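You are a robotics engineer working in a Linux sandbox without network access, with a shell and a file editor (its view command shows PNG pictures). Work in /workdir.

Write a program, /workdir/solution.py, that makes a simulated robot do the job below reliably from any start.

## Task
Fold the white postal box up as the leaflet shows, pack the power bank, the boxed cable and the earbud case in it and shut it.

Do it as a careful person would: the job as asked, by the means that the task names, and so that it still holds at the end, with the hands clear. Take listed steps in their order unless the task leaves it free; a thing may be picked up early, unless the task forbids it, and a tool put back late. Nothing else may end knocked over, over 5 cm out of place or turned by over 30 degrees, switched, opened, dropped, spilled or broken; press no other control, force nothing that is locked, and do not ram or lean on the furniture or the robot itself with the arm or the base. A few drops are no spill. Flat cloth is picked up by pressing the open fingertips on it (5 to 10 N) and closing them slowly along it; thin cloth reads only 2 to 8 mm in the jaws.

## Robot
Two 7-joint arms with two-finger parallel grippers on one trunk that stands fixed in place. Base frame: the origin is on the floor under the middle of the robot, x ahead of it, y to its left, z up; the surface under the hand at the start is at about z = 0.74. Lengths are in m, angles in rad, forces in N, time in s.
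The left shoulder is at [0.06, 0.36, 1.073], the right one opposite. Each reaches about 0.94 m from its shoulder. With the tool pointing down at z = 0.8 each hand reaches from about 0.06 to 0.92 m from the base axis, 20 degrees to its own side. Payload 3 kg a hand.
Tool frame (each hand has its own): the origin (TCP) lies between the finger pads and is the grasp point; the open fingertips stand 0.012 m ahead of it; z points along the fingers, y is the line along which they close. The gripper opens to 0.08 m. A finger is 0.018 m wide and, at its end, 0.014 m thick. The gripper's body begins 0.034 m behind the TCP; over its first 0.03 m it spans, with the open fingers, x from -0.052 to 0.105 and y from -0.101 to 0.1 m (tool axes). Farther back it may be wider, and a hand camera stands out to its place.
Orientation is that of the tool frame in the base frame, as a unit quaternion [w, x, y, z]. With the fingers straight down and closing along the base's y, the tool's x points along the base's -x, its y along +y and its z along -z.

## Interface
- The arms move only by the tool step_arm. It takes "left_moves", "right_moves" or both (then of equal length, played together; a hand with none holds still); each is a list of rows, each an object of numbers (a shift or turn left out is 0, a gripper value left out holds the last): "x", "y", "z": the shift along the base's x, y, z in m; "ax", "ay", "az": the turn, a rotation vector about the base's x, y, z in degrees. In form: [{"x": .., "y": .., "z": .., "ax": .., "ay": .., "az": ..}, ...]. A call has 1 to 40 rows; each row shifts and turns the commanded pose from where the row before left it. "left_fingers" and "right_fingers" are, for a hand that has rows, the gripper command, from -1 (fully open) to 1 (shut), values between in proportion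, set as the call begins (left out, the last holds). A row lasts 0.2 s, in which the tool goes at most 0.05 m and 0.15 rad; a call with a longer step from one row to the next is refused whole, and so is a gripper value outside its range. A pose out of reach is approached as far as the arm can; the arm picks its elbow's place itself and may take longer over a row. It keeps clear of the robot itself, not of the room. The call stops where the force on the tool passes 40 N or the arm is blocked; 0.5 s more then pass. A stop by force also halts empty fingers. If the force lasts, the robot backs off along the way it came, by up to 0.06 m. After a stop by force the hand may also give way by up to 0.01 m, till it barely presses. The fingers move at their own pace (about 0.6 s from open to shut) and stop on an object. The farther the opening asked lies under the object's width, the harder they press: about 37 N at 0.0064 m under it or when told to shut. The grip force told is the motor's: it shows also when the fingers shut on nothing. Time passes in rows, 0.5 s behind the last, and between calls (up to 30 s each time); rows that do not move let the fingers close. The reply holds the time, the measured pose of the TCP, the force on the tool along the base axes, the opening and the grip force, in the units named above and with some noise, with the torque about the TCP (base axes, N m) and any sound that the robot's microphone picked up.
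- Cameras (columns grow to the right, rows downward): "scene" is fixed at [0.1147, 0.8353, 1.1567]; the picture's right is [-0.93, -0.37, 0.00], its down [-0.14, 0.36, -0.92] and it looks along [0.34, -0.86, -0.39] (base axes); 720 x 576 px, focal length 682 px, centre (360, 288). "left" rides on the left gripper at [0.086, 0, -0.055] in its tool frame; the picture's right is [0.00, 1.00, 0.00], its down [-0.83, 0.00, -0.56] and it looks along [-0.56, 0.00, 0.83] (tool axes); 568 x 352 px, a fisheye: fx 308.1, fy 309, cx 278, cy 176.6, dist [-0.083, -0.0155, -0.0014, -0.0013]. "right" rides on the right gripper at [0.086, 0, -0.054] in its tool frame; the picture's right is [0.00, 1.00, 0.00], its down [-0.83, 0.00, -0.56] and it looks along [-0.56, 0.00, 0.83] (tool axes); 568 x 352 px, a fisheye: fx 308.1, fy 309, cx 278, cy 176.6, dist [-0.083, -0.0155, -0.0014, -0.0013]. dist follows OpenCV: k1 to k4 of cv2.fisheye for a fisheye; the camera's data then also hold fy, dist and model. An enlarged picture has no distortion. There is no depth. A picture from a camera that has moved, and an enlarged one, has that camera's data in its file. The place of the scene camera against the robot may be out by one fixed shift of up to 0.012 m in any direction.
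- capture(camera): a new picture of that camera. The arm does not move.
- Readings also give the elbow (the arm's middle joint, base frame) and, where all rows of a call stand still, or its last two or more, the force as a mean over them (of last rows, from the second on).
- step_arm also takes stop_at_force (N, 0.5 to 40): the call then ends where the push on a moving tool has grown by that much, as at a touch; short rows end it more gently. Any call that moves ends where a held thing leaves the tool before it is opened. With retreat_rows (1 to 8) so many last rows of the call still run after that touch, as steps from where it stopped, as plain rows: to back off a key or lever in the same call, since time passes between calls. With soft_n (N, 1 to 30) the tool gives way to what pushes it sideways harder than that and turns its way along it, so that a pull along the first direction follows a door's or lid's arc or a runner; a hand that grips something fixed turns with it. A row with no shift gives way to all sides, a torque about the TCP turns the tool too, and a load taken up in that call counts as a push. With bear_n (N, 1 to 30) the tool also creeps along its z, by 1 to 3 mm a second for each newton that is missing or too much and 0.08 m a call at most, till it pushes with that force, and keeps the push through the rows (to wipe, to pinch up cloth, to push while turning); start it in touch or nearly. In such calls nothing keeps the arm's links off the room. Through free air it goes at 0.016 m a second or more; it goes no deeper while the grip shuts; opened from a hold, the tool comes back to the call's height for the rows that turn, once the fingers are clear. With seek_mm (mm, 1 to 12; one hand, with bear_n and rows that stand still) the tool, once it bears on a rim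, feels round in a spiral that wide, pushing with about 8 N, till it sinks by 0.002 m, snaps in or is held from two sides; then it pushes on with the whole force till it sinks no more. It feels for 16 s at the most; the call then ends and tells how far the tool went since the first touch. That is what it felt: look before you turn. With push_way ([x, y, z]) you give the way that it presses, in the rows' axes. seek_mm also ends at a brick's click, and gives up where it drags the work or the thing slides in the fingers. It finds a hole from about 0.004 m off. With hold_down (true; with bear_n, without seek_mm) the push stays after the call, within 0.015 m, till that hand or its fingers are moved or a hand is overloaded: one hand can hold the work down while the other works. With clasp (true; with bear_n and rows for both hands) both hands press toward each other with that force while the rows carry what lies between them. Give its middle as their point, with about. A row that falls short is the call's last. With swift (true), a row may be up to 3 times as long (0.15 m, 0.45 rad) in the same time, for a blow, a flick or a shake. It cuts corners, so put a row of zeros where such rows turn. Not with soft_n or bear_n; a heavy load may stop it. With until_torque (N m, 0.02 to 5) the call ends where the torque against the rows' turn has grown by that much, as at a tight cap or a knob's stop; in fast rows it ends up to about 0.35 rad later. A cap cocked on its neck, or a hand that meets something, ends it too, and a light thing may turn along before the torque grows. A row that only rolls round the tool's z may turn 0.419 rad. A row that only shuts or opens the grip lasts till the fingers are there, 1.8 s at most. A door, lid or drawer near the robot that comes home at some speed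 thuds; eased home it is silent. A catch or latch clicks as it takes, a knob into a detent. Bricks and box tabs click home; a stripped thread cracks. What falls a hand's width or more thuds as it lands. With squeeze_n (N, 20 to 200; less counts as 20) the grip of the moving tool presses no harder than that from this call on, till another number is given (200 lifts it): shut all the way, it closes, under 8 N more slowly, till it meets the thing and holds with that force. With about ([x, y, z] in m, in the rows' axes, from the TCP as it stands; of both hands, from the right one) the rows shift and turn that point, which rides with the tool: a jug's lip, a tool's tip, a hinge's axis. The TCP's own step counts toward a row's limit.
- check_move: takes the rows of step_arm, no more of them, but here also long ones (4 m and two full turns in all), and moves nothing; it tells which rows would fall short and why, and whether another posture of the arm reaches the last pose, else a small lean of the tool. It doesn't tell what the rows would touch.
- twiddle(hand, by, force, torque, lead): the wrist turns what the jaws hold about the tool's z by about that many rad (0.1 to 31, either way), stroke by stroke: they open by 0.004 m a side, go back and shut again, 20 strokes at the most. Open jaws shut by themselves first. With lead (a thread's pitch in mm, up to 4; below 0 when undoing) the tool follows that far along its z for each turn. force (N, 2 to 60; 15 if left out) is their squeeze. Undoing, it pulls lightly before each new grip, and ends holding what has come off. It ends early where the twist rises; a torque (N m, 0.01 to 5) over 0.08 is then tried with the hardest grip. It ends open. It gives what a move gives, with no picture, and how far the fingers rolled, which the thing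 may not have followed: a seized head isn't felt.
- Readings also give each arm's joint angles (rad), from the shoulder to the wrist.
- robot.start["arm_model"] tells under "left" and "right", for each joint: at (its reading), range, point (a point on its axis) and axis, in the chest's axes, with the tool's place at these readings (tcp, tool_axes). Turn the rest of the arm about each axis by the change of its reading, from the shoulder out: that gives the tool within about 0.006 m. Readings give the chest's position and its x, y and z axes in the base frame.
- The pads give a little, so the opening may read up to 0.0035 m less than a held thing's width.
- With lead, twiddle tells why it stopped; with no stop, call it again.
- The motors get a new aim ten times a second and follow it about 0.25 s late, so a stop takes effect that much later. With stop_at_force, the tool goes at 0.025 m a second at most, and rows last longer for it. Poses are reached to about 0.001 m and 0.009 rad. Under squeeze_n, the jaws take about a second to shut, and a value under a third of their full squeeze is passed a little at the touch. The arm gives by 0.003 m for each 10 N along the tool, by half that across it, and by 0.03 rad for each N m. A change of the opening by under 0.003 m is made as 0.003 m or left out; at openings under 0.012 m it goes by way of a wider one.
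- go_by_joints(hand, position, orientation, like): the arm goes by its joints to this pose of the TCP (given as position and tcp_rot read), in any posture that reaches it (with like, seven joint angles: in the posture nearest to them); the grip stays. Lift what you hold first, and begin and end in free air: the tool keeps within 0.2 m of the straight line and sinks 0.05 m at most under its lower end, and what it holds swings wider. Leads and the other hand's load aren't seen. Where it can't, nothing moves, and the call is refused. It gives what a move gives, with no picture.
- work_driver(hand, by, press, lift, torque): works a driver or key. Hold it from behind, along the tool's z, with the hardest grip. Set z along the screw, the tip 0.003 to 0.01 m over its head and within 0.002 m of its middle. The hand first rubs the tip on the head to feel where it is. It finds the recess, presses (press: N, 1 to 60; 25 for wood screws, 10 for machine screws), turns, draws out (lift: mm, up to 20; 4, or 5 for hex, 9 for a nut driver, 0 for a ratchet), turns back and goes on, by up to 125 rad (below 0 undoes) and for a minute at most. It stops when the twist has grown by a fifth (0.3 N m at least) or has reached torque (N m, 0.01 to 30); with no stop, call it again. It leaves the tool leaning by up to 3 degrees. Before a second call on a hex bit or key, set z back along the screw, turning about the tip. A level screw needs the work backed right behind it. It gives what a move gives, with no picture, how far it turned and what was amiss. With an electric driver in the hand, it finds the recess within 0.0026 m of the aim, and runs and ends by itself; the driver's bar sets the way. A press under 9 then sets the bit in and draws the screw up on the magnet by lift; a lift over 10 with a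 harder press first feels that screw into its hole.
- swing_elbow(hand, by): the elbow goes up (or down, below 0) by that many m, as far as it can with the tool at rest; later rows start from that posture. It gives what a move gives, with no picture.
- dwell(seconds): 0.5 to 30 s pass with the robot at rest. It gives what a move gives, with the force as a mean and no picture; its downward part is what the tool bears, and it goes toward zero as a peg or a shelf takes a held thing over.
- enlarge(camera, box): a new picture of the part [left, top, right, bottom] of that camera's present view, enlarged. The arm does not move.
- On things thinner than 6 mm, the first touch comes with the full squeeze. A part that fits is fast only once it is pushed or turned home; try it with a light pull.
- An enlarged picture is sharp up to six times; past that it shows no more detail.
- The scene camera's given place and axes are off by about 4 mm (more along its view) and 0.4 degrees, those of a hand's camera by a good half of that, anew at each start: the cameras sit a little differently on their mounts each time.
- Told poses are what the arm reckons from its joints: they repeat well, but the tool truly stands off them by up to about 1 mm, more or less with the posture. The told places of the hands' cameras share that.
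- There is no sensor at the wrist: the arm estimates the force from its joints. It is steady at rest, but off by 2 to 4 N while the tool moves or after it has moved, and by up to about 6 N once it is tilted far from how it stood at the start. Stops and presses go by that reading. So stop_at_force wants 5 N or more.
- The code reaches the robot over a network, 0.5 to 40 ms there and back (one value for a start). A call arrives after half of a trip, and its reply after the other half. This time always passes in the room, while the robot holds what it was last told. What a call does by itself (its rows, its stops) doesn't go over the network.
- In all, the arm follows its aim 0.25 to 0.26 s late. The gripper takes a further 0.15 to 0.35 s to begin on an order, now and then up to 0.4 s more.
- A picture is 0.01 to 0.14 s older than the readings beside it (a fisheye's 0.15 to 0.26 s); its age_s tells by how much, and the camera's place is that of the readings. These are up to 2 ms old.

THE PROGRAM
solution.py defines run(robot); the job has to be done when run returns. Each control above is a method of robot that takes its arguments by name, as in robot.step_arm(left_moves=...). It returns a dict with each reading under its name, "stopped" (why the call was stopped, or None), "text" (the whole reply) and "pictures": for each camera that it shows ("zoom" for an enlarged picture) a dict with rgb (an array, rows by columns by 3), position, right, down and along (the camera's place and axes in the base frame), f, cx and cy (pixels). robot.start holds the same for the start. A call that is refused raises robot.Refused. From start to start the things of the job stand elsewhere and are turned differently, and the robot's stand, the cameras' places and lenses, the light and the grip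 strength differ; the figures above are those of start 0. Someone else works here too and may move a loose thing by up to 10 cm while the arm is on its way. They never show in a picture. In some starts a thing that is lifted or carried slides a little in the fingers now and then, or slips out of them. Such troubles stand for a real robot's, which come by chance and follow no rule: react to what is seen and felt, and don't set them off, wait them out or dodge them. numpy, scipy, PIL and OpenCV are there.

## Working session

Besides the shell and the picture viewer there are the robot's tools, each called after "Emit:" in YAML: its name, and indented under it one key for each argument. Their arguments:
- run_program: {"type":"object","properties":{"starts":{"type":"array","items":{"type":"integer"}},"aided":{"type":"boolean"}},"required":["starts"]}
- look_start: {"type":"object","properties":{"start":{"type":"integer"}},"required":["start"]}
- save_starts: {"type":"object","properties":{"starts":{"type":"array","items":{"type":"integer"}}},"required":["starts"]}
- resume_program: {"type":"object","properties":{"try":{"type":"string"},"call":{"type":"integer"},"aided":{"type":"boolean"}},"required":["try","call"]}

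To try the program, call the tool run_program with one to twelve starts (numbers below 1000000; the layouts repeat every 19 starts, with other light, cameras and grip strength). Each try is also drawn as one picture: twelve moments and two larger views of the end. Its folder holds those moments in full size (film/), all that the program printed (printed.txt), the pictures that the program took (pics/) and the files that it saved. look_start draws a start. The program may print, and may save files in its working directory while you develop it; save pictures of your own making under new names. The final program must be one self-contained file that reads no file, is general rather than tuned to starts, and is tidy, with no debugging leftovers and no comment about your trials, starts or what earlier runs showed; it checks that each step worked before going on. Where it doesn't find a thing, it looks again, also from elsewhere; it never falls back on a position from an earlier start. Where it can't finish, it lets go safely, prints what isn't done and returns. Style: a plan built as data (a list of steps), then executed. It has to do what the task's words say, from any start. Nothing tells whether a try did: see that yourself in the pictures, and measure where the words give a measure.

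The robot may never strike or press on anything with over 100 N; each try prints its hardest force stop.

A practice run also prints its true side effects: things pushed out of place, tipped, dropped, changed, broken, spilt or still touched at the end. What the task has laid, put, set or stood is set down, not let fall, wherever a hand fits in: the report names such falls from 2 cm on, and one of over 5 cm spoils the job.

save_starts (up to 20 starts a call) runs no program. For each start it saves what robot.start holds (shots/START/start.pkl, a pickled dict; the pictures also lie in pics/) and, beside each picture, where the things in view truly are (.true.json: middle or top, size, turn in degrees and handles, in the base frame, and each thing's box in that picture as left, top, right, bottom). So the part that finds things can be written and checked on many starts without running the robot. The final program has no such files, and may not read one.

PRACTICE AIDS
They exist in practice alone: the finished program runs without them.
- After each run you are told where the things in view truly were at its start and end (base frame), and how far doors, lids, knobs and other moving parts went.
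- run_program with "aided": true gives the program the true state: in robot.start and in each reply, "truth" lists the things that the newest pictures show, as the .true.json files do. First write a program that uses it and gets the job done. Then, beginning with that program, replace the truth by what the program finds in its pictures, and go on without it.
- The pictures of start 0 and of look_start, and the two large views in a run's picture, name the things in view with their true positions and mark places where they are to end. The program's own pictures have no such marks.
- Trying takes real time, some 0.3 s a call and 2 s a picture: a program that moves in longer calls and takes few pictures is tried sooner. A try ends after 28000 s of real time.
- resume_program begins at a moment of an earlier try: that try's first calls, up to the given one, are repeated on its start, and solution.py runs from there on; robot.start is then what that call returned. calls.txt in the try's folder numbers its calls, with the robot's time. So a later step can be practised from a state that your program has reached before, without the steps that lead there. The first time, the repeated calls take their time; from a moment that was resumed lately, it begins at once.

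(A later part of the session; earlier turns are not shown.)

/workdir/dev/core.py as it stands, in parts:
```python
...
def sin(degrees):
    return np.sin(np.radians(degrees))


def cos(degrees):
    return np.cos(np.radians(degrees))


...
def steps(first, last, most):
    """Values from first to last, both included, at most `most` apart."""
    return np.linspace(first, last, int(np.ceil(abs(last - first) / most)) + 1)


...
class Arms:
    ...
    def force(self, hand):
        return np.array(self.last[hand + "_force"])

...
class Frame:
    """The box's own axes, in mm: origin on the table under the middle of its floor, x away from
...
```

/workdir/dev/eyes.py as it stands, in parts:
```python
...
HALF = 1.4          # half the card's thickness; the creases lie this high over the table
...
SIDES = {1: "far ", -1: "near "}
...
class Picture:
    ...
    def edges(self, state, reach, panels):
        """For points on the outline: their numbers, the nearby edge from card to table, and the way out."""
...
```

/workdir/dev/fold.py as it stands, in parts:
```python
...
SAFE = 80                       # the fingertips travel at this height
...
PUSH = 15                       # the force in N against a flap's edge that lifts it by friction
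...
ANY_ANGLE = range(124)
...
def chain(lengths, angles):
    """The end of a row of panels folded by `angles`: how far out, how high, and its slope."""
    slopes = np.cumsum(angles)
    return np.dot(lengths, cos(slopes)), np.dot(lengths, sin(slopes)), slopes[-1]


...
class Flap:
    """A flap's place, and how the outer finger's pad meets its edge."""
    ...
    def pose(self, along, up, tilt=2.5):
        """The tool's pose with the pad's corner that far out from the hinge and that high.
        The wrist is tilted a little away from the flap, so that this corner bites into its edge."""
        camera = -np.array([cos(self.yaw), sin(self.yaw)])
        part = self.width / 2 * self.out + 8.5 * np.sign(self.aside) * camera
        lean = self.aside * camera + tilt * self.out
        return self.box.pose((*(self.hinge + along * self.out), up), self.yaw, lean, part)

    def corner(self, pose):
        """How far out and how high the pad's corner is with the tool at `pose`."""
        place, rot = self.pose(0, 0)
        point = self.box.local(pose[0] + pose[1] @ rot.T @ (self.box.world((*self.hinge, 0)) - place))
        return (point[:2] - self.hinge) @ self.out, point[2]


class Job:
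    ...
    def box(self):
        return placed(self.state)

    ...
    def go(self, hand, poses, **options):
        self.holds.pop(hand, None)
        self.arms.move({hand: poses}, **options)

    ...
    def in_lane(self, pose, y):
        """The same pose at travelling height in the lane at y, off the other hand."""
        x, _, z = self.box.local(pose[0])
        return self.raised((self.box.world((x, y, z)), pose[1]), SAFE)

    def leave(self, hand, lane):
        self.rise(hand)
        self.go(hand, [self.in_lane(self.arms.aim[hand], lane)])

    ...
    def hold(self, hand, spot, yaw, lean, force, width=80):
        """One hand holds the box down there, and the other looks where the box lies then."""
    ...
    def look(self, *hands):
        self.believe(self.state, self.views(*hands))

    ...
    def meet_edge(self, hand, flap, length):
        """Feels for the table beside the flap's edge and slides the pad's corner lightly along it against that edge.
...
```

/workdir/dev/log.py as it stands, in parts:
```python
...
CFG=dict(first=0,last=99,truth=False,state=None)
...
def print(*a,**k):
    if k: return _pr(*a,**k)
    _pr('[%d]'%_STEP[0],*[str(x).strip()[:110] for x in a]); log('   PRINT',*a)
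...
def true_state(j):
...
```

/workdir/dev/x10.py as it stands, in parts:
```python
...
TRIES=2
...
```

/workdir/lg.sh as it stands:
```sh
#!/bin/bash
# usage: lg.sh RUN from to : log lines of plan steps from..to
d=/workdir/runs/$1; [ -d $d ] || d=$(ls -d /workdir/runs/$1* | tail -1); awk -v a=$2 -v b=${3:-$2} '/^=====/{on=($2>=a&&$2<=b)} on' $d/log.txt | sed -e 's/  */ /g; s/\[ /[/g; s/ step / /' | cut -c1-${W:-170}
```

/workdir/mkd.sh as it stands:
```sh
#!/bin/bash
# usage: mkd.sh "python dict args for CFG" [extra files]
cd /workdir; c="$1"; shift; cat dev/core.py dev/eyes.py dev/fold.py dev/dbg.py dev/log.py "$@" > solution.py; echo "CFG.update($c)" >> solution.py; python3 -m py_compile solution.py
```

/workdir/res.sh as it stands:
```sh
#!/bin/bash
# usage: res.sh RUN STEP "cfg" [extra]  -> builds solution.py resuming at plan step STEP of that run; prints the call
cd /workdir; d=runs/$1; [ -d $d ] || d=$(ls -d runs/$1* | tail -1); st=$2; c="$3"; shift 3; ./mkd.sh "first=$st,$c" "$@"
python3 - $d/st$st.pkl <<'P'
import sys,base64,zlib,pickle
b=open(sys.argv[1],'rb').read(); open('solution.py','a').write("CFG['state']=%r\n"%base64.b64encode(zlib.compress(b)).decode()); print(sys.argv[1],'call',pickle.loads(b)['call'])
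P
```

Emit:
run_program:
  starts: [13,15]
  aided: true

```text
start 13: the program ran to its end; ended at 1380 s after 1108 calls; force stops 1, the hardest at 40 N; side effects: post box is still touched; picture: runs/129_start13/film.png
truly, at the start (base frame, m): white postal box middle [0.534, 0.122, 0.741], turned 170.0 degrees; power bank middle [0.437, 0.363, 0.75], turned 92.0 degrees; white postal box inside top [0.534, 0.121, 0.743], turned 170.0 degrees; boxed cable middle [0.593, -0.359, 0.75], turned -125.0 degrees; earbud case middle [0.755, -0.167, 0.75], turned 140.0 degrees; white postal box lid flap middle [0.485, -0.156, 0.741], turned to 0.0 degrees (shut 90.0, open 0.0); white postal box left lid wing middle [0.612, -0.091, 0.741], turned to 0.0 degrees (shut 90.0, open 0.0); white postal box front wall middle [0.552, 0.22, 0.741], turned to -0.0 degrees (shut 90.0, open 0.0); white postal box right side middle [0.412, 0.144, 0.741], turned to 0.0 degrees (shut 90.0, open 0.0); white postal box right front ear middle [0.43, 0.244, 0.741], turned to -0.0 degrees (shut 90.0, open 0.0); white postal box wall top middle [0.556, 0.246, 0.741], turned to -0.0 degrees (shut 90.0, open 0.0); white postal box lid middle [0.5, -0.068, 0.741], turned to -0.0 degrees (shut 90.0, open 0.0); white postal box inner wall middle [0.561, 0.271, 0.741], turned to 0.0 degrees (shut 90.0, open 0.0); white postal box back wall middle [0.517, 0.025, 0.741], turned to -0.0 degrees (shut 90.0, open 0.0); white postal box right back ear middle [0.395, 0.047, 0.741], turned to 0.0 degrees (shut 90.0, open 0.0); white postal box left side middle [0.657, 0.101, 0.741], turned to 0.0 degrees (shut 90.0, open 0.0)
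truly, at the end (base frame, m): white postal box middle [0.578, 0.047, 0.741], turned 173.0 degrees; power bank middle [0.531, 0.444, 0.75], turned -180.0 degrees; white postal box inside top [0.578, 0.045, 0.743], turned 173.0 degrees; earbud case middle [0.8, -0.34, 0.75], turned 1.0 degrees; white postal box back wall middle [0.567, -0.052, 0.742], turned to 0.0 degrees (shut 90.0, open 0.0); white postal box right front ear middle [0.467, 0.162, 0.742], turned to 0.0 degrees (shut 90.0, open 0.0); white postal box right side middle [0.455, 0.061, 0.742], turned to 0.0 degrees (shut 90.0, open 0.0); white postal box left side middle [0.702, 0.032, 0.742], turned to 0.0 degrees (shut 90.0, open 0.0); white postal box front wall middle [0.59, 0.145, 0.742], turned to 0.0 degrees (shut 90.0, open 0.0); white postal box right back ear middle [0.444, -0.037, 0.742], turned to 0.1 degrees (shut 90.0, open 0.0); white postal box left back ear middle [0.69, -0.066, 0.742], turned to 0.1 degrees (shut 90.0, open 0.0); white postal box wall top middle [0.593, 0.171, 0.742], turned to -0.0 degrees (shut 90.0, open 0.0); white postal box inner wall middle [0.596, 0.196, 0.742], turned to -0.0 degrees (shut 90.0, open 0.0); white postal box lid middle [0.555, -0.145, 0.742], turned to -0.0 degrees (shut 90.0, open 0.0); white postal box left front ear middle [0.713, 0.133, 0.742], turned to 0.0 degrees (shut 90.0, open 0.0); box leaflet middle [0.949, 0.003, 0.873], turned -96.0 degrees
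truly, parts that move: white postal box lid flap turns from 90 (shut) to 0 (open) degrees: 0 at the start, 0 to 0 on the way, 0 at the end; white postal box left lid wing turns from 90 (shut) to 0 (open) degrees: 0 at the start, 0 to 0 on the way, 0 at the end; white postal box front wall turns from 90 (shut) to 0 (open) degrees: -0 at the start, -0 to -0 on the way, 0 at the end; white postal box right side turns from 90 (shut) to 0 (open) degrees: 0 at the start, 0 to 14.5 on the way, 0 at the end; white postal box right front ear turns from 90 (shut) to 0 (open) degrees: -0 at the start, -0 to -0 on the way, 0 at the end; white postal box wall top turns from 90 (shut) to 0 (open) degrees: -0 at the start, -0 to -0 on the way, -0 at the end; white postal box lid turns from 90 (shut) to 0 (open) degrees: -0 at the start, -0.1 to -0 on the way, -0 at the end; white postal box inner wall turns from 90 (shut) to 0 (open) degrees: 0 at the start, 0 to 0 on the way, -0 at the end
11111111 1S111111 11111111 11111111 11111111 

[3] END call 1108 t=1380

start 15: the program ran to its end; ended at 1309 s after 1090 calls; force stops 0; side effects: post box is still touched; picture: runs/129_start15/film.png
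truly, at the start (base frame, m): white postal box middle [0.544, -0.011, 0.741], turned 4.0 degrees; power bank middle [0.521, 0.378, 0.75], turned -152.0 degrees; white postal box inside top [0.543, -0.01, 0.743], turned 4.0 degrees; boxed cable middle [0.563, -0.35, 0.75], turned -99.0 degrees; earbud case middle [0.727, -0.167, 0.75], turned -80.0 degrees; white postal box inner wall middle [0.553, -0.161, 0.741], turned to 0.0 degrees (shut 90.0, open 0.0); white postal box wall top middle [0.552, -0.136, 0.741], turned to -0.0 degrees (shut 90.0, open 0.0); white postal box front wall middle [0.55, -0.11, 0.741], turned to -0.0 degrees (shut 90.0, open 0.0); white postal box left front ear middle [0.426, -0.121, 0.741], turned to -0.0 degrees (shut 90.0, open 0.0); white postal box right front ear middle [0.674, -0.105, 0.741], turned to -0.0 degrees (shut 90.0, open 0.0); white postal box lid flap middle [0.525, 0.271, 0.741], turned to 0.0 degrees (shut 90.0, open 0.0); white postal box right lid wing middle [0.645, 0.192, 0.741], turned to 0.0 degrees (shut 90.0, open 0.0); white postal box lid middle [0.531, 0.182, 0.741], turned to 0.0 degrees (shut 90.0, open 0.0); white postal box left side middle [0.42, -0.019, 0.741], turned to 0.0 degrees (shut 90.0, open 0.0); white postal box right side middle [0.667, -0.003, 0.741], turned to 0.0 degrees (shut 90.0, open 0.0); white postal box left lid wing middle [0.417, 0.177, 0.741], turned to 0.0 degrees (shut 90.0, open 0.0)
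truly, at the end (base frame, m): white postal box middle [0.573, -0.047, 0.741], turned 6.0 degrees; power bank middle [0.521, 0.378, 0.75], turned -152.0 degrees; white postal box inside top [0.573, -0.046, 0.743], turned 6.0 degrees; boxed cable middle [0.564, -0.443, 0.75], turned 180.0 degrees; earbud case middle [0.8, -0.336, 0.75], turned 180.0 degrees; white postal box back wall middle [0.563, 0.051, 0.742], turned to 0.0 degrees (shut 90.0, open 0.0); white postal box left front ear middle [0.461, -0.162, 0.742], turned to 0.0 degrees (shut 90.0, open 0.0); white postal box right side middle [0.697, -0.034, 0.742], turned to 0.0 degrees (shut 90.0, open 0.0); white postal box left side middle [0.45, -0.061, 0.741], turned to 0.0 degrees (shut 90.0, open 0.0); white postal box front wall middle [0.584, -0.146, 0.742], turned to 0.0 degrees (shut 90.0, open 0.0); white postal box right back ear middle [0.686, 0.064, 0.742], turned to 0.0 degrees (shut 90.0, open 0.0); white postal box left back ear middle [0.44, 0.038, 0.742], turned to 0.1 degrees (shut 90.0, open 0.0); white postal box wall top middle [0.587, -0.172, 0.742], turned to -0.0 degrees (shut 90.0, open 0.0); white postal box inner wall middle [0.589, -0.197, 0.742], turned to -0.0 degrees (shut 90.0, open 0.0); white postal box lid middle [0.553, 0.145, 0.742], turned to -0.0 degrees (shut 90.0, open 0.0); white postal box right front ear middle [0.707, -0.136, 0.742], turned to 0.0 degrees (shut 90.0, open 0.0)
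truly, parts that move: white postal box inner wall turns from 90 (shut) to 0 (open) degrees: 0 at the start, 0 to 0 on the way, -0 at the end; white postal box wall top turns from 90 (shut) to 0 (open) degrees: -0 at the start, -0 to -0 on the way, -0 at the end; white postal box front wall turns from 90 (shut) to 0 (open) degrees: -0 at the start, -0 to -0 on the way, 0 at the end; white postal box left front ear turns from 90 (shut) to 0 (open) degrees: -0 at the start, -0 to -0 on the way, 0 at the end; white postal box right front ear turns from 90 (shut) to 0 (open) degrees: -0 at the start, -0 to -0 on the way, 0 at the end; white postal box lid flap turns from 90 (shut) to 0 (open) degrees: 0 at the start, 0 to 0 on the way, 0 at the end; white postal box right lid wing turns from 90 (shut) to 0 (open) degrees: 0 at the start, 0 to 0 on the way, 0 at the end; white postal box lid turns from 90 (shut) to 0 (open) degrees: 0 at the start, -0.1 to 0 on the way, -0 at the end
11111111 11111111 11111111 11111111 11111111 

[3] END call 1090 t=1309
```

```bash
cd /workdir; python3 - <<'E'
import json,numpy as np
np.set_printoptions(precision=1,suppress=True,linewidth=200)
for r in ('13','15'):
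  for l in list(open(f'runs/129_start{r}/trials.jsonl'))[:14]:
    t=json.loads(l)
    if 'a' in t: a,b=t['a'],t['b']; print(t['tilt'],t['ramp'],t['lead'],'in %.1f'%t['inset'],np.array([a[k] for k in('F','Fz','Fs','x','z')]),np.array([b[k] for k in('F','Fz','Fs','x','z','xa','za')]),np.array(b['hp'])-a['hp'],np.array(b['w']))
E
W=150 ./lg.sh 129_start13 3 | sed -n 12,32p
```

```text
2.5 0.05 0.0 in 6.6 [12.   3.6 -4.  44.   1.1] [10.  -3.  -3.  41.7  7.1 36.4  9.2] [ 1.4  0.8 -0.2] [ 0.  -0.2 -0.1]
2.5 0.167 0.0 in 7.9 [14.8  4.8 -2.3 43.8  0.9] [15.3 -2.  -1.6 39.9  6.8 33.4  8.8] [ 2.2  1.3 -0.3] [ 0.1 -0.2 -0.4]
3.7 0.05 0.25 in 6.6 [14.5  4.7 -4.1 44.1  1.1] [12.4 -3.5 -2.  40.5 10.9 35.4 12.8] [2.  1.1 0. ] [ 0.5 -0.3 -0.5]
2.5 0.167 0.0 in 8.4 [15.6  7.2 -0.4 43.7  0.9] [13.5 -2.2 -0.1 39.   7.4 32.9  8.8] [ 2.9  1.4 -0.2] [ 0.4 -0.2 -0.6]
2.5 0.05 0.0 in 8.8 [15.4  6.1 -0.6 43.4  0.7] [12.7 -3.2 -0.3 39.9  8.1 34.1  9.2] [1.9 0.9 0.1] [ 0.2 -0.1 -0.4]
3.7 0.167 0.0 in 8.8 [15.5  4.5 -2.1 44.   1.3] [15.4 -1.8 -2.  38.8  7.3 32.5  8.8] [ 2.3  1.8 -0.2] [ 0.4 -0.5 -0.4]
3.7 0.05 0.0 in 6.6 [11.8  8.1 -2.7 44.   1.3] [11.2 -0.8 -1.8 40.6  7.9 36.4  9.2] [ 2.1  0.8 -0.1] [ 0.2 -0.7 -0.1]
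2.5 0.167 0.25 in 7.0 [13.9  6.3  1.2 44.4  0.8] [14.5 -1.8 -0.1 39.2 10.2 33.3 12.4] [2.7 1.3 0.1] [ 0.5 -0.5 -0. ]
2.5 0.167 0.25 in 7.5 [12.9  2.3 -2.7 42.8  1. ] [13.7 -4.4 -3.4 39.  10.7 32.8 12.4] [1.6 0.8 0.3] [ 0.4 -0.7 -0.2]
2.5 0.05 0.25 in 6.4 [12.8  5.8 -2.2 44.6  0.9] [12.2 -3.  -0.4 40.1 11.6 35.6 12.8] [1.9 0.5 0. ] [-0.1 -0.3 -0.2]
2.5 0.05 0.25 in 7.4 [14.2  6.  -2.1 44.1  0.8] [11.5 -3.9 -1.3 41.1 12.2 34.6 12.8] [1.2 0.7 0. ] [-0.1 -0.4 -0.2]
3.7 0.167 0.0 in 7.5 [12.9  8.2 -2.1 44.2  1.3] [12.9  0.2 -1.9 40.2  7.9 33.8  8.8] [2.7 1.1 0.2] [ 0.1 -0.5 -0.6]
3.7 0.05 0.25 in 8.4 [11.6  6.8 -2.9 43.6  1. ] [ 8.2 -2.1 -3.5 40.3 12.3 33.6 12.8] [1.4 0.9 0.1] [ 0.1 -0.4 -0.5]
3.7 0.05 0.0 in 9.5 [14.7  5.5  2.3 41.9  1.5] [13.9 -1.6  1.7 39.8  7.5 33.5  9.2] [1.3 0.8 0. ] [-0.3  0.6  0.5]
3.7 0.167 0.0 in 8.7 [13.9  5.4  1.5 43.2  1.8] [14.1 -1.3  1.4 38.7  7.2 32.5  8.8] [ 2.6  0.9 -0.2] [-0.3  0.7  0.5]
2.5 0.05 0.25 in 7.5 [13.4  8.3  2.4 43.9  1.3] [11.3 -0.8  1.3 40.2 11.8 34.5 12.8] [ 1.5  0.6 -0.1] [-0.1  0.7  0.4]
3.7 0.05 0.0 in 8.7 [13.9  3.9  1.  42.7  1.6] [13.  -1.3  2.4 39.9  7.7 34.2  9.2] [1.3 1.1 0. ] [-0.4  0.6  0.1]
2.5 0.05 0.25 in 7.3 [12.6  6.5  4.8 43.8  1.3] [12.  -2.2  2.2 40.3 10.8 34.7 12.8] [ 1.4  0.9 -0.1] [-0.3  0.6  0.1]
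3.7 0.167 0.0 in 9.2 [14.   4.7  3.8 42.7  1.9] [14.  -0.6  2.8 39.   6.8 32.   8.8] [2.1 0.8 0.1] [-0.3  0.8  0.5]
3.7 0.167 0.25 in 7.5 [13.2  6.3  1.7 43.8  1.6] [14.  -1.7  2.  39.3 10.4 32.8 12.4] [2.7 1.5 0.1] [-0.3  0.4  0.3]
2.5 0.167 0.0 in 7.5 [12.7  4.2  2.1 43.3  1.4] [14.  -2.5  2.7 40.1  7.5 33.8  8.8] [1.8 0.7 0. ] [-0.5  0.6  0.3]
2.5 0.05 0.25 in 9.8 [15.5  4.4  2.3 41.   1.2] [15.  -2.5  1.6 37.8 12.1 32.2 12.8] [ 1.2  0.6 -0.3] [-0.2  0.8  0.1]
3.7 0.167 0.25 in 6.4 [11.2  5.1  2.8 43.1  1.4] [10.6 -1.2  2.7 38.9 11.2 33.9 12.4] [2.3 1.  0.2] [-0.   0.5  0.2]
3.7 0.167 0.0 in 10.7 [14.9  8.2  3.2 42.5  1.5] [15.3 -0.9  3.8 37.6  7.8 30.5  8.8] [ 2.3  1.6 -0.4] [-0.   0.7  0.3]
3.7 0.05 0.0 in 7.2 [12.5  7.1  0.5 43.7  1.8] [12.4 -0.2  0.5 40.6  7.7 35.8  9.2] [ 1.8  0.8 -0.1] [-0.3  0.5  0.1]
2.5 0.167 0.0 in 7.5 [15.3  7.4  1.8 42.8  1.4] [15.5  0.2  3.2 38.5  7.7 33.8  8.8] [ 3.   1.1 -0.1] [-0.5  0.5  0.4]
2.5 0.05 0.0 in 7.1 [14.7  6.2  3.3 44.   1.6] [13.1 -0.4  3.3 41.3  7.6 35.9  9.2] [1.3 0.6 0.3] [-0.2  0.4  0.2]
121 t190 *L [-0.3 28.5 6. ] F[-2 3 26] o80 e45 j0.9 e38 j0.5
 AGREE [194.6 55160. 169. ]
123 t193 *W [-112.9 -24. 85.3] F[-1 0 -1] o80 L [-0.6 28.5 6.1] F[-2 3 26] o80 e43 j0.2 e38 j0.5
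124 t194 *W [-112.9 -24.1 85.2] F[-1 0 -1] o80 L [-0.6 28.4 6.1] F[-2 3 26] o80 e43 j0.2 e38 j0.5
125 t195 *W [-112.5 -23.9 12.9] F[0 -1 -1] o80 L [-0.5 28.4 6.1] F[-2 3 26] o80 e38 j-0.0 e38 j0.5
126 t197 *W [-111.3 -24.4 5.8] F[0 -1 8] o80 L [-0.5 28.4 6.1] F[-1 2 25] o80 e38 j-0.0 e38 j0.5
127 t198 *W [-111.5 -24.5 6.1] F[1 -1 4] o80 L [-0.5 28.4 6.1] F[-2 3 25] o80 e38 j-0.0 e38 j0.5
128 t199 *W [-108.9 -24.1 5.7] F[-6 -1 4] o80 L [-0.5 28.4 6.1] F[-1 3 25] o80 e39 j-0.0 e38 j0.5
129 t200 *W [-106.4 -24.2 5.6] F[-10 -4 5] o80 L [-0.5 28.5 6.1] F[-1 3 25] o80 e39 j-0.0 e38 j0.5
130 t200 *W [-105.8 -24. 5.7] F[-13 -4 3] o80 L [-0.1 28.7 6.1] F[0 3 25] o80 e39 j-0.0 e38 j0.5
131 t202 *W [-103.4 -24.8 11.9] F[-11 -3 -4] o80 L [1.3 29.5 5.9] F[3 2 24] o80 e40 j0.0 e38 j0.5
132 t203 *W [-115.1 -24.4 17. ] F[0 1 -1] o80 L [1.3 29.5 5.9] F[3 2 25] o80 e38 j-0.0 e38 j0.5
133 t204 *W [-115.6 -24.6 80.6] F[-1 -2 -2] o80 L [1.3 29.5 5.9] F[3 3 25] o80 e43 j0.1 e38 j0.5
134 t205 *W [-115.3 -116.3 81.4] F[0 0 1] o80 L [1.4 29.5 5.9] F[3 2 25] o80 e50 j0.2 e38 j0.5
135 t208 *W [-0.8 -135.8 170.5] F[0 -1 0] o80 L [1.3 29.5 5.9] F[3 2 25] o80 e46 j0.8 e38 j0.5
136 t209 *L [-1.6 29.7 14.6] F[1 1 0] o80 e46 j0.8 e38 j0.5
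137 t210 *L [-0.1 27.8 13. ] F[0 1 1] o80 e46 j0.8 e38 j0.5
138 t211 *L [-0.1 27.8 13.1] F[0 1 1] o80 e46 j0.8 e38 j0.5
139 t212 *L [0.3 27.4 6. ] F[-1 4 20] o80 e46 j0.8 e38 j0.5
140 t214 *L [0.3 27.4 6. ] F[-2 2 22] o80 e46 j0.8 e38 j0.5
141 t214 *L [0.3 27.3 6.1] F[1 1 24] o80 e46 j0.8 e38 j0.5
```

```bash
cd /workdir; cat > dev/x11.py <<'E'

def lift_flap(self, hand, flap, edges):
    length, give, path = edges[0][0], 0.45 * PUSH, []
    inset = self.meet_edge(hand, flap, length)
    for along, up, slope in edges[1:]:
        deep, lead = give + min(slope / 6, 6), min(slope / 4, 4)
        path.append(flap.pose(along - deep * cos(slope) - lead * sin(slope) + give - inset,
                              up - deep * sin(slope) + lead * cos(slope) - 0.5))
    cuts=CFG['cuts']
    for i,k in zip(cuts,cuts[1:]):
        if k: self.go(hand,path[i:k],pace=6)
        self.robot.capture(camera='scene'); tr=true_state(self); b=Frame(tr['x'],tr['y'],tr['yaw']) if 'x' in tr else self.box
        ang=tr.get('near side',-1); f2=Flap(b,flap.hinge,flap.out,flap.yaw,flap.aside,flap.width); x,z=f2.corner(self.arms.pose(hand)); z-=HALF
        F=self.arms.force(hand); fo,fz=F@flap.outward,F[2]
        w=Rotation.from_matrix(self.arms.pose(hand)[1]@self.arms.aim[hand][1].T).as_rotvec(degrees=True)@self.box.axes
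        _pr('cmd %.0f ang %.1f rad %.1f tan %.1f Fr %.0f Ft %.0f Fs %.0f'%(edges[k][2],ang,x*cos(ang)+z*sin(ang),-x*sin(ang)+z*cos(ang),fo*cos(ang)+fz*sin(ang),-fo*sin(ang)+fz*cos(ang),F@np.cross([0,0,1],flap.outward)),w,np.round(self.arms.last[hand+'_joint angles'],2).tolist())
    self.go(hand, [flap.pose(length + 6, 0.7 * up)], pace=10)
Job.lift_flap=lift_flap; TRIES=1
E
./res.sh 128_start13 4 "last=4,cuts=[0,0,4,6,8,10,12,16,24]" dev/x11.py; ls runs/128_start13 | head -5
```

```text
runs/128_start13/st4.pkl call 131
calls.txt
film
film.png
log.txt
pics
```

Emit:
resume_program:
  try: "128_start13"
  call: 131
  aided: true

```text
start 13: the program ran to its end; ended at 314 s after 142 calls; force stops 0; side effects: none; picture: runs/130_start13/film.png
truly, at the start (base frame, m): white postal box middle [0.534, 0.122, 0.741], turned 170.0 degrees; power bank middle [0.437, 0.363, 0.75], turned 92.0 degrees; white postal box inside top [0.534, 0.121, 0.743], turned 170.0 degrees; boxed cable middle [0.593, -0.359, 0.75], turned -125.0 degrees; earbud case middle [0.755, -0.167, 0.75], turned 140.0 degrees; white postal box lid flap middle [0.485, -0.156, 0.741], turned to 0.0 degrees (shut 90.0, open 0.0); white postal box left lid wing middle [0.612, -0.091, 0.741], turned to 0.0 degrees (shut 90.0, open 0.0); white postal box front wall middle [0.552, 0.22, 0.741], turned to -0.0 degrees (shut 90.0, open 0.0); white postal box right side middle [0.412, 0.144, 0.741], turned to 0.0 degrees (shut 90.0, open 0.0); white postal box right front ear middle [0.43, 0.244, 0.741], turned to -0.0 degrees (shut 90.0, open 0.0); white postal box wall top middle [0.556, 0.246, 0.741], turned to -0.0 degrees (shut 90.0, open 0.0); white postal box lid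 middle [0.5, -0.068, 0.741], turned to -0.0 degrees (shut 90.0, open 0.0); white postal box inner wall middle [0.561, 0.271, 0.741], turned to 0.0 degrees (shut 90.0, open 0.0); white postal box back wall middle [0.517, 0.025, 0.741], turned to -0.0 degrees (shut 90.0, open 0.0); white postal box right back ear middle [0.395, 0.047, 0.741], turned to 0.0 degrees (shut 90.0, open 0.0); white postal box left side middle [0.657, 0.101, 0.741], turned to 0.0 degrees (shut 90.0, open 0.0)
truly, at the end (base frame, m): white postal box middle [0.568, 0.058, 0.742], turned 177.0 degrees; power bank middle [0.53, 0.445, 0.75], turned 180.0 degrees; white postal box inside top [0.568, 0.056, 0.743], turned 177.0 degrees; earbud case middle [0.801, -0.347, 0.75], turned -1.0 degrees; white postal box back wall middle [0.562, -0.042, 0.742], turned to 0.0 degrees (shut 90.0, open 0.0); white postal box left back ear middle [0.684, -0.047, 0.751], turned to 0.0 degrees (shut 90.0, open 0.0); white postal box lid middle [0.557, -0.135, 0.742], turned to -0.0 degrees (shut 90.0, open 0.0); white postal box right back ear middle [0.439, -0.034, 0.742], turned to 0.0 degrees (shut 90.0, open 0.0); white postal box left side middle [0.69, 0.051, 0.751], turned to 25.0 degrees (shut 90.0, open 0.0); white postal box right side middle [0.444, 0.064, 0.742], turned to 0.1 degrees (shut 90.0, open 0.0); white postal box inner wall middle [0.576, 0.208, 0.742], turned to -0.0 degrees (shut 90.0, open 0.0); white postal box left lid wing middle [0.671, -0.144, 0.742], turned to 0.0 degrees (shut 90.0, open 0.0); white postal box wall top middle [0.574, 0.183, 0.742], turned to -0.0 degrees (shut 90.0, open 0.0); white postal box right lid wing middle [0.443, -0.132, 0.742], turned to 0.0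 degrees (shut 90.0, open 0.0); white postal box front wall middle [0.573, 0.157, 0.742], turned to 0.0 degrees (shut 90.0, open 0.0); white postal box left front ear middle [0.695, 0.153, 0.751], turned to 0.0 degrees (shut 90.0, open 0.0)
truly, parts that move: white postal box lid flap turns from 90 (shut) to 0 (open) degrees: 0 at the start, 0 to 0 on the way, 0 at the end; white postal box left lid wing turns from 90 (shut) to 0 (open) degrees: 0 at the start, 0 to 0 on the way, 0 at the end; white postal box front wall turns from 90 (shut) to 0 (open) degrees: -0 at the start, -0 to -0 on the way, 0 at the end; white postal box right side turns from 90 (shut) to 0 (open) degrees: 0 at the start, 0 to 13.5 on the way, 0.1 at the end; white postal box right front ear turns from 90 (shut) to 0 (open) degrees: -0 at the start, -0 to -0 on the way, 0 at the end; white postal box wall top turns from 90 (shut) to 0 (open) degrees: -0 at the start, -0 to -0 on the way, -0 at the end; white postal box lid turns from 90 (shut) to 0 (open) degrees: -0 at the start, -0.1 to -0 on the way, -0 at the end; white postal box inner wall turns from 90 (shut) to 0 (open) degrees: 0 at the start, 0 to 0 on the way, -0 at the end
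ng 12.4 rad 44.1 tan -0.1 Fr 13 Ft -5 Fs -5 [ 0.5 -0.5 -0. ] [-0.42, 0.74, 0.69, 2.41, -1.11, 0.09, -0.37]
cmd 20 ang 0.0 rad 36.1 tan 14.0 Fr 1 Ft -0 Fs -0 [0.1 0.2 0.4] [-0.43, 0.74, 0.7, 2.4, -1.1, 0.09, -0.37]
cmd 25 ang 0.0 rad 34.6 tan 15.9 Fr 1 Ft -1 Fs -0 [0.1 0.2 0.4] [-0.44, 0.74, 0.72, 2.4, -1.09, 0.1, -0.38]
cmd 30 ang 0.0 rad 32.1 tan 18.4 Fr 1 Ft -1 Fs -0 [0.3 0.2 0.4] [-0.46, 0.74, 0.73, 2.4, -1.08, 0.11, -0.4]
cmd 40 ang 0.0 rad 27.3 tan 22.4 Fr 1 Ft -1 Fs -0 [0.2 0.2 0.4] [-0.48, 0.75, 0.76, 2.4, -1.06, 0.13, -0.42]
cmd 60 ang 0.0 rad 17.6 tan 28.0 Fr 1 Ft -1 Fs -0 [0.2 0.2 0.4] [-0.52, 0.76, 0.8, 2.38, -1.03, 0.16, -0.46]
cmd 0 ang -0.0 rad 44.0 tan -0.5 Fr 16 Ft 6 Fs -3 [ 0.3 -0.6 -0.1] [-0.42, 0.78, 0.68, 2.39, -1.16, 0.09, -0.35]
cmd 10 ang 7.8 rad 44.1 tan -0.6 Fr 14 Ft -5 Fs -3 [ 0.4 -0.4 -0. ] [-0.44, 0.77, 0.7, 2.4, -1.15, 0.1, -0.36]
cmd 15 ang 12.5 rad 44.3 tan -0.0 Fr 16 Ft -6 Fs -3 [ 0.3 -0.3 -0.1] [-0.46, 0.77, 0.73, 2.4, -1.13, 0.12, -0.38]
cmd 20 ang 0.1 rad 37.8 tan 13.8 Fr 2 Ft -1 Fs -1 [0.2 0.3 0.3] [-0.47, 0.76, 0.74, 2.39, -1.12, 0.12, -0.39]
cmd 25 ang 0.1 rad 35.3 tan 16.0 Fr 2 Ft -1 Fs -1 [0.2 0.1 0.3] [-0.48, 0.77, 0.75, 2.39, -1.11, 0.13, -0.4]
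cmd 30 ang 0.1 rad 32.5 tan 18.2 Fr 2 Ft -0 Fs -2 [0.2 0.2 0.2] [-0.49, 0.77, 0.76, 2.39, -1.1, 0.14, -0.42]
cmd 40 ang 0.1 rad 28.1 tan 22.5 Fr 3 Ft -2 Fs -2 [0.2 0.2 0.2] [-0.52, 0.77, 0.79, 2.39, -1.08, 0.16, -0.44]
cmd 60 ang 0.1 rad 18.4 tan 27.6 Fr 2 Ft -1 Fs -2 [0.2 0.1 0.3] [-0.56, 0.8, 0.83, 2.37, -1.08, 0.21, -0.46]
cmd 0 ang -0.0 rad 44.2 tan -0.3 Fr 14 Ft 6 Fs -3 [ 0.2 -0.6 -0. ] [-0.47, 0.82, 0.73, 2.38, -1.19, 0.13, -0.37]
cmd 10 ang 8.5 rad 43.8 tan -0.2 Fr 12 Ft -5 Fs -3 [ 0.3 -0.4 -0.1] [-0.49, 0.8, 0.75, 2.38, -1.17, 0.14, -0.38]
cmd 15 ang 13.5 rad 44.0 tan -0.2 Fr 13 Ft -6 Fs -2 [ 0.3 -0.4 -0. ] [-0.51, 0.8, 0.77, 2.39, -1.16, 0.16, -0.4]
cmd 20 ang 0.1 rad 36.9 tan 14.2 Fr 1 Ft -1 Fs 0 [0.1 0.1 0.2] [-0.52, 0.8, 0.78, 2.38, -1.14, 0.16, -0.41]
cmd 25 ang 0.1 rad 34.1 tan 16.4 Fr 2 Ft -0 Fs -1 [0.1 0.1 0.2] [-0.53, 0.8, 0.79, 2.38, -1.13, 0.17, -0.42]
cmd 30 ang 0.1 rad 31.6 tan 18.3 Fr 2 Ft 0 Fs -1 [0.1 0.1 0.2] [-0.54, 0.8, 0.8, 2.38, -1.12, 0.18, -0.43]
cmd 40 ang 0.1 rad 26.6 tan 22.1 Fr 1 Ft -0 Fs -0 [0.1 0.1 0.2] [-0.56, 0.81, 0.82, 2.37, -1.1, 0.2, -0.45]
cmd 60 ang 0.1 rad 17.0 tan 28.0 Fr 1 Ft -1 Fs -1 [0.1 0.1 0.2] [-0.58, 0.82, 0.86, 2.36, -1.07, 0.23, -0.49]
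[4] the near side is lifted by only -0 mm
nside=0/0 nside=0/0 nside=-0/0
[4] NOT DONE
```

```bash
cd /workdir; cat > dev/x11.py <<'E'

def lift_side(self,side):
    global PUSH
    hand, name = self.box.front_hand, SIDES[side] + "side"
    for V in CFG['variants']:
        P={**dict(ramp=1/6,shift=0,tilt=2.5,aside=22,push=15,hold=26,y=-32,hy=28,cuts=[0,6,8,10,24],pace=6,cap=6,fix=0),**V}; o=[]
        self.holds.clear(); Flap.pose.__defaults__=(P['tilt'],); PUSH=P['push']
        self.hold(self.box.lid_hand, (0, P['hy']), -90, (0, 20), P['hold'])
        flap = Flap(self.box, (101.6 * side, P['y']), (side, 0), 90, P['aside'])
        self.unsure[name] = ANY_ANGLE
        self.go(hand, [self.in_lane(flap.pose(51, SAFE), -120)])
        edges=[chain([45], [a]) for a in steps(0, 60, 2.5)]
        length, give, path = edges[0][0], 0.45 * PUSH, []
        inset = self.meet_edge(hand, flap, length)
        for along, up, slope in edges[1:]:
            deep, lead = give + min(slope * P['ramp'], P['cap']), min(slope / 4, 4)
            flap.hinge=np.array([101.6*side,P['y']+P['shift']*min(slope/8,1)])
            path.append(flap.pose(along - deep * cos(slope) - lead * sin(slope) + give - inset, up - deep * sin(slope) + lead * cos(slope) - 0.5))
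        cuts=P['cuts']
        for i,k in zip(cuts,cuts[1:]):
            self.go(hand,path[i:k],pace=P['pace'])
            self.robot.capture(camera='scene'); tr=true_state(self); b=Frame(tr['x'],tr['y'],tr['yaw']) if 'x' in tr else self.box
            ang=tr.get(name,-1); f2=Flap(b,flap.hinge,flap.out,flap.yaw,flap.aside,flap.width); x,z=f2.corner(self.arms.pose(hand)); z-=HALF
            F=self.arms.force(hand); fo,fz=F@flap.outward,F[2]
            if ang<2 and k>2: o.append('SLIP'); break
            o.append('%.1f r%.1f t%.1f F%.0f,%.0f,%.0f'%(ang,x*cos(ang)+z*sin(ang),-x*sin(ang)+z*cos(ang),fo*cos(ang)+fz*sin(ang),-fo*sin(ang)+fz*cos(ang),F@self.box.axes[:,1]))
        _pr(V,' | '.join(o))
        self.go(hand, [flap.pose(length + 6, 0.7 * up)], pace=10)
        self.leave(hand, -120)
        self.look(hand)
        if self.state[name]>3: break
Job.lift_side=lift_side; TRIES=1
E
./res.sh 128_start13 4 "last=4,variants=[dict(aside=14),dict(tilt=4),dict(tilt=1.7),dict(shift=-2.5),dict(aside=30),dict(ramp=0.4),dict(ramp=0.4,shift=-3)]" dev/x11.py
```

```text
runs/128_start13/st4.pkl call 131
```

Emit:
resume_program:
  try: "128_start13"
  call: 131
  aided: true

```text
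start 13: the program ran to its end; ended at 389 s after 205 calls; force stops 0; side effects: post box is still touched; picture: runs/131_start13/film.png
truly, at the start (base frame, m): white postal box middle [0.534, 0.122, 0.741], turned 170.0 degrees; power bank middle [0.437, 0.363, 0.75], turned 92.0 degrees; white postal box inside top [0.534, 0.121, 0.743], turned 170.0 degrees; boxed cable middle [0.593, -0.359, 0.75], turned -125.0 degrees; earbud case middle [0.755, -0.167, 0.75], turned 140.0 degrees; white postal box lid flap middle [0.485, -0.156, 0.741], turned to 0.0 degrees (shut 90.0, open 0.0); white postal box left lid wing middle [0.612, -0.091, 0.741], turned to 0.0 degrees (shut 90.0, open 0.0); white postal box front wall middle [0.552, 0.22, 0.741], turned to -0.0 degrees (shut 90.0, open 0.0); white postal box right side middle [0.412, 0.144, 0.741], turned to 0.0 degrees (shut 90.0, open 0.0); white postal box right front ear middle [0.43, 0.244, 0.741], turned to -0.0 degrees (shut 90.0, open 0.0); white postal box wall top middle [0.556, 0.246, 0.741], turned to -0.0 degrees (shut 90.0, open 0.0); white postal box lid middle [0.5, -0.068, 0.741], turned to -0.0 degrees (shut 90.0, open 0.0); white postal box inner wall middle [0.561, 0.271, 0.741], turned to 0.0 degrees (shut 90.0, open 0.0); white postal box back wall middle [0.517, 0.025, 0.741], turned to -0.0 degrees (shut 90.0, open 0.0); white postal box right back ear middle [0.395, 0.047, 0.741], turned to 0.0 degrees (shut 90.0, open 0.0); white postal box left side middle [0.657, 0.101, 0.741], turned to 0.0 degrees (shut 90.0, open 0.0)
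truly, at the end (base frame, m): white postal box middle [0.583, 0.05, 0.741], turned 172.0 degrees; power bank middle [0.53, 0.445, 0.75], turned 180.0 degrees; white postal box inside top [0.583, 0.048, 0.743], turned 172.0 degrees; boxed cable middle [0.593, -0.382, 0.75], turned -180.0 degrees; earbud case middle [0.801, -0.347, 0.75], turned -1.0 degrees; white postal box back wall middle [0.569, -0.048, 0.742], turned to 0.0 degrees (shut 90.0, open 0.0); white postal box left side middle [0.704, 0.032, 0.751], turned to 25.0 degrees (shut 90.0, open 0.0); white postal box right side middle [0.46, 0.068, 0.742], turned to 0.9 degrees (shut 90.0, open 0.0); white postal box front wall middle [0.598, 0.148, 0.742], turned to 0.0 degrees (shut 90.0, open 0.0); white postal box left back ear middle [0.689, -0.065, 0.751], turned to 0.0 degrees (shut 90.0, open 0.0); white postal box right back ear middle [0.446, -0.03, 0.742], turned to 0.1 degrees (shut 90.0, open 0.0); white postal box wall top middle [0.601, 0.174, 0.742], turned to -0.0 degrees (shut 90.0, open 0.0); white postal box lid middle [0.555, -0.141, 0.742], turned to -0.0 degrees (shut 90.0, open 0.0); white postal box left front ear middle [0.719, 0.133, 0.751], turned to -0.0 degrees (shut 90.0, open 0.0); white postal box inner wall middle [0.605, 0.199, 0.742], turned to -0.0 degrees (shut 90.0, open 0.0); white postal box right front ear middle [0.475, 0.169, 0.742], turned to 0.0 degrees (shut 90.0, open 0.0)
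truly, parts that move: white postal box lid flap turns from 90 (shut) to 0 (open) degrees: 0 at the start, 0 to 0 on the way, 0 at the end; white postal box left lid wing turns from 90 (shut) to 0 (open) degrees: 0 at the start, 0 to 0 on the way, 0 at the end; white postal box front wall turns from 90 (shut) to 0 (open) degrees: -0 at the start, -0 to -0 on the way, 0 at the end; white postal box right side turns from 90 (shut) to 0 (open) degrees: 0 at the start, 0 to 14.7 on the way, 0.9 at the end; white postal box right front ear turns from 90 (shut) to 0 (open) degrees: -0 at the start, -0 to -0 on the way, 0 at the end; white postal box wall top turns from 90 (shut) to 0 (open) degrees: -0 at the start, -0 to -0 on the way, -0 at the end; white postal box lid turns from 90 (shut) to 0 (open) degrees: -0 at the start, -0.1 to -0 on the way, -0 at the end; white postal box inner wall turns from 90 (shut) to 0 (open) degrees: 0 at the start, 0 to 0 on the way, -0 at the end
{'aside': 14} 11.8 r44.1 t-0.4 F14,-5,-4 | SLIP
{'tilt': 4} 12.6 r44.2 t0.2 F13,-4,-3 | SLIP
{'tilt': 1.7} 12.4 r44.2 t-0.2 F12,-6,-4 | SLIP
{'shift': -2.5} 12.1 r44.1 t0.2 F11,-5,-1 | SLIP
{'aside': 30} 12.5 r44.3 t-0.1 F14,-7,-6 | SLIP
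{'ramp': 0.4} 11.3 r43.9 t-0.2 F17,-5,-4 | 14.6 r44.0 t0.3 F18,-6,-4 | SLIP
{'ramp': 0.4, 'shift': -3} 10.7 r43.6 t0.3 F15,-4,-3 | 14.7 r44.3 t0.1 F15,-6,-4 | SLIP
nside=-0/0 nside=-0/0 nside=0/0 nside=-0/0 nside=0/0 nside=-0/0 nside=1/1
[4] END call 336 t=388
```

```bash
cd /workdir; cat >> dev/x11.py <<'E'
if True:
    _ls=lift_side
    def lift_side(self,side):
        for s in CFG.get('sides',[side]): _ls(self,s)
    Job.lift_side=lift_side
E
./res.sh 128_start13 3 "last=3,sides=[-1,1],variants=[dict(cuts=[0,1,4,6,7,8,9,10,12,24])]" dev/x11.py
```

```text
runs/128_start13/st3.pkl call 108
```

Emit:
resume_program:
  try: "128_start13"
  call: 108
  aided: true

```text
start 13: the program ran to its end; ended at 242 s after 87 calls; force stops 0; side effects: post box is still touched; picture: runs/132_start13/film.png
truly, at the start (base frame, m): white postal box middle [0.534, 0.122, 0.741], turned 170.0 degrees; power bank middle [0.437, 0.363, 0.75], turned 92.0 degrees; white postal box inside top [0.534, 0.121, 0.743], turned 170.0 degrees; boxed cable middle [0.593, -0.359, 0.75], turned -125.0 degrees; earbud case middle [0.755, -0.167, 0.75], turned 140.0 degrees; white postal box lid flap middle [0.485, -0.156, 0.741], turned to 0.0 degrees (shut 90.0, open 0.0); white postal box left lid wing middle [0.612, -0.091, 0.741], turned to 0.0 degrees (shut 90.0, open 0.0); white postal box front wall middle [0.552, 0.22, 0.741], turned to -0.0 degrees (shut 90.0, open 0.0); white postal box right side middle [0.412, 0.144, 0.741], turned to 0.0 degrees (shut 90.0, open 0.0); white postal box right front ear middle [0.43, 0.244, 0.741], turned to -0.0 degrees (shut 90.0, open 0.0); white postal box wall top middle [0.556, 0.246, 0.741], turned to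 -0.0 degrees (shut 90.0, open 0.0); white postal box lid middle [0.5, -0.068, 0.741], turned to -0.0 degrees (shut 90.0, open 0.0); white postal box inner wall middle [0.561, 0.271, 0.741], turned to 0.0 degrees (shut 90.0, open 0.0); white postal box back wall middle [0.517, 0.025, 0.741], turned to -0.0 degrees (shut 90.0, open 0.0); white postal box right back ear middle [0.395, 0.047, 0.741], turned to 0.0 degrees (shut 90.0, open 0.0); white postal box left side middle [0.657, 0.101, 0.741], turned to 0.0 degrees (shut 90.0, open 0.0)
truly, at the end (base frame, m): white postal box middle [0.564, 0.062, 0.741], turned 179.0 degrees; power bank middle [0.53, 0.445, 0.75], turned 180.0 degrees; white postal box inside top [0.564, 0.06, 0.743], turned 179.0 degrees; boxed cable middle [0.593, -0.382, 0.75], turned -180.0 degrees; earbud case middle [0.801, -0.347, 0.75], turned -1.0 degrees; white postal box back wall middle [0.562, -0.037, 0.742], turned to 0.0 degrees (shut 90.0, open 0.0); white postal box left side middle [0.686, 0.06, 0.752], turned to 26.2 degrees (shut 90.0, open 0.0); white postal box right side middle [0.44, 0.064, 0.742], turned to 0.0 degrees (shut 90.0, open 0.0); white postal box front wall middle [0.566, 0.161, 0.742], turned to 0.0 degrees (shut 90.0, open 0.0); white postal box left back ear middle [0.684, -0.039, 0.751], turned to 0.0 degrees (shut 90.0, open 0.0); white postal box right back ear middle [0.438, -0.035, 0.742], turned to 0.0 degrees (shut 90.0, open 0.0); white postal box wall top middle [0.566, 0.187, 0.742], turned to -0.0 degrees (shut 90.0, open 0.0); white postal box lid middle [0.561, -0.131, 0.742], turned to -0.0 degrees (shut 90.0, open 0.0); white postal box left front ear middle [0.687, 0.161, 0.751], turned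 to 0.0 degrees (shut 90.0, open 0.0); white postal box inner wall middle [0.567, 0.212, 0.742], turned to -0.0 degrees (shut 90.0, open 0.0); white postal box right front ear middle [0.442, 0.166, 0.742], turned to 0.0 degrees (shut 90.0, open 0.0)
truly, parts that move: white postal box lid flap turns from 90 (shut) to 0 (open) degrees: 0 at the start, 0 to 0 on the way, 0 at the end; white postal box left lid wing turns from 90 (shut) to 0 (open) degrees: 0 at the start, 0 to 0 on the way, 0 at the end; white postal box front wall turns from 90 (shut) to 0 (open) degrees: -0 at the start, -0 to -0 on the way, 0 at the end; white postal box right side turns from 90 (shut) to 0 (open) degrees: 0 at the start, 0 to 14.1 on the way, 0 at the end; white postal box right front ear turns from 90 (shut) to 0 (open) degrees: -0 at the start, -0 to -0 on the way, 0 at the end; white postal box wall top turns from 90 (shut) to 0 (open) degrees: -0 at the start, -0 to -0 on the way, -0 at the end; white postal box lid turns from 90 (shut) to 0 (open) degrees: -0 at the start, -0.1 to -0 on the way, -0 at the end; white postal box inner wall turns from 90 (shut) to 0 (open) degrees: 0 at the start, 0 to 0 on the way, -0 at the end
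{'cuts': [0, 1, 4, 6, 7, 8, 9, 10, 12, 24]} 0.1 r44.1 t-0.7 F14,2,-3 | 7.6 r44.1 t-0.4 F13,-3,-3 | 12.5 r44.2 t-0.2 F14,-6,-3 | 14.1 r44.0 t-0.2 F14,-7,-6 | SLIP
{'cuts': [0, 1, 4, 6, 7, 8, 9, 10, 12, 24]} 2.5 r44.2 t-0.2 F12,1,-2 | 11.4 r44.4 t-0.2 F14,-4,-2 | 18.4 r44.5 t-0.3 F15,-6,-2 | 20.1 r44.5 t-0.1 F15,-6,-4 | 22.4 r44.4 t-0.4 F15,-6,-3 | 26.6 r44.5 t-0.5 F16,-6,-2 | 27.0 r44.6 t-0.4 F15,-6,-4 | 32.7 r44.6 t-0.1 F17,-6,-2 | 58.0 r44.7 t-0.2 F19,-5,-4
nside=0/0 fside=24/26
[3] END call 195 t=241
```

```bash
cd /workdir; ./res.sh 128_start13 3 "last=3,sides=[-1,1],variants=[dict(ramp=0.7,cap=10,cuts=[0,6,8,10,14,24])]*2" dev/x11.py
```

```text
runs/128_start13/st3.pkl call 108
```

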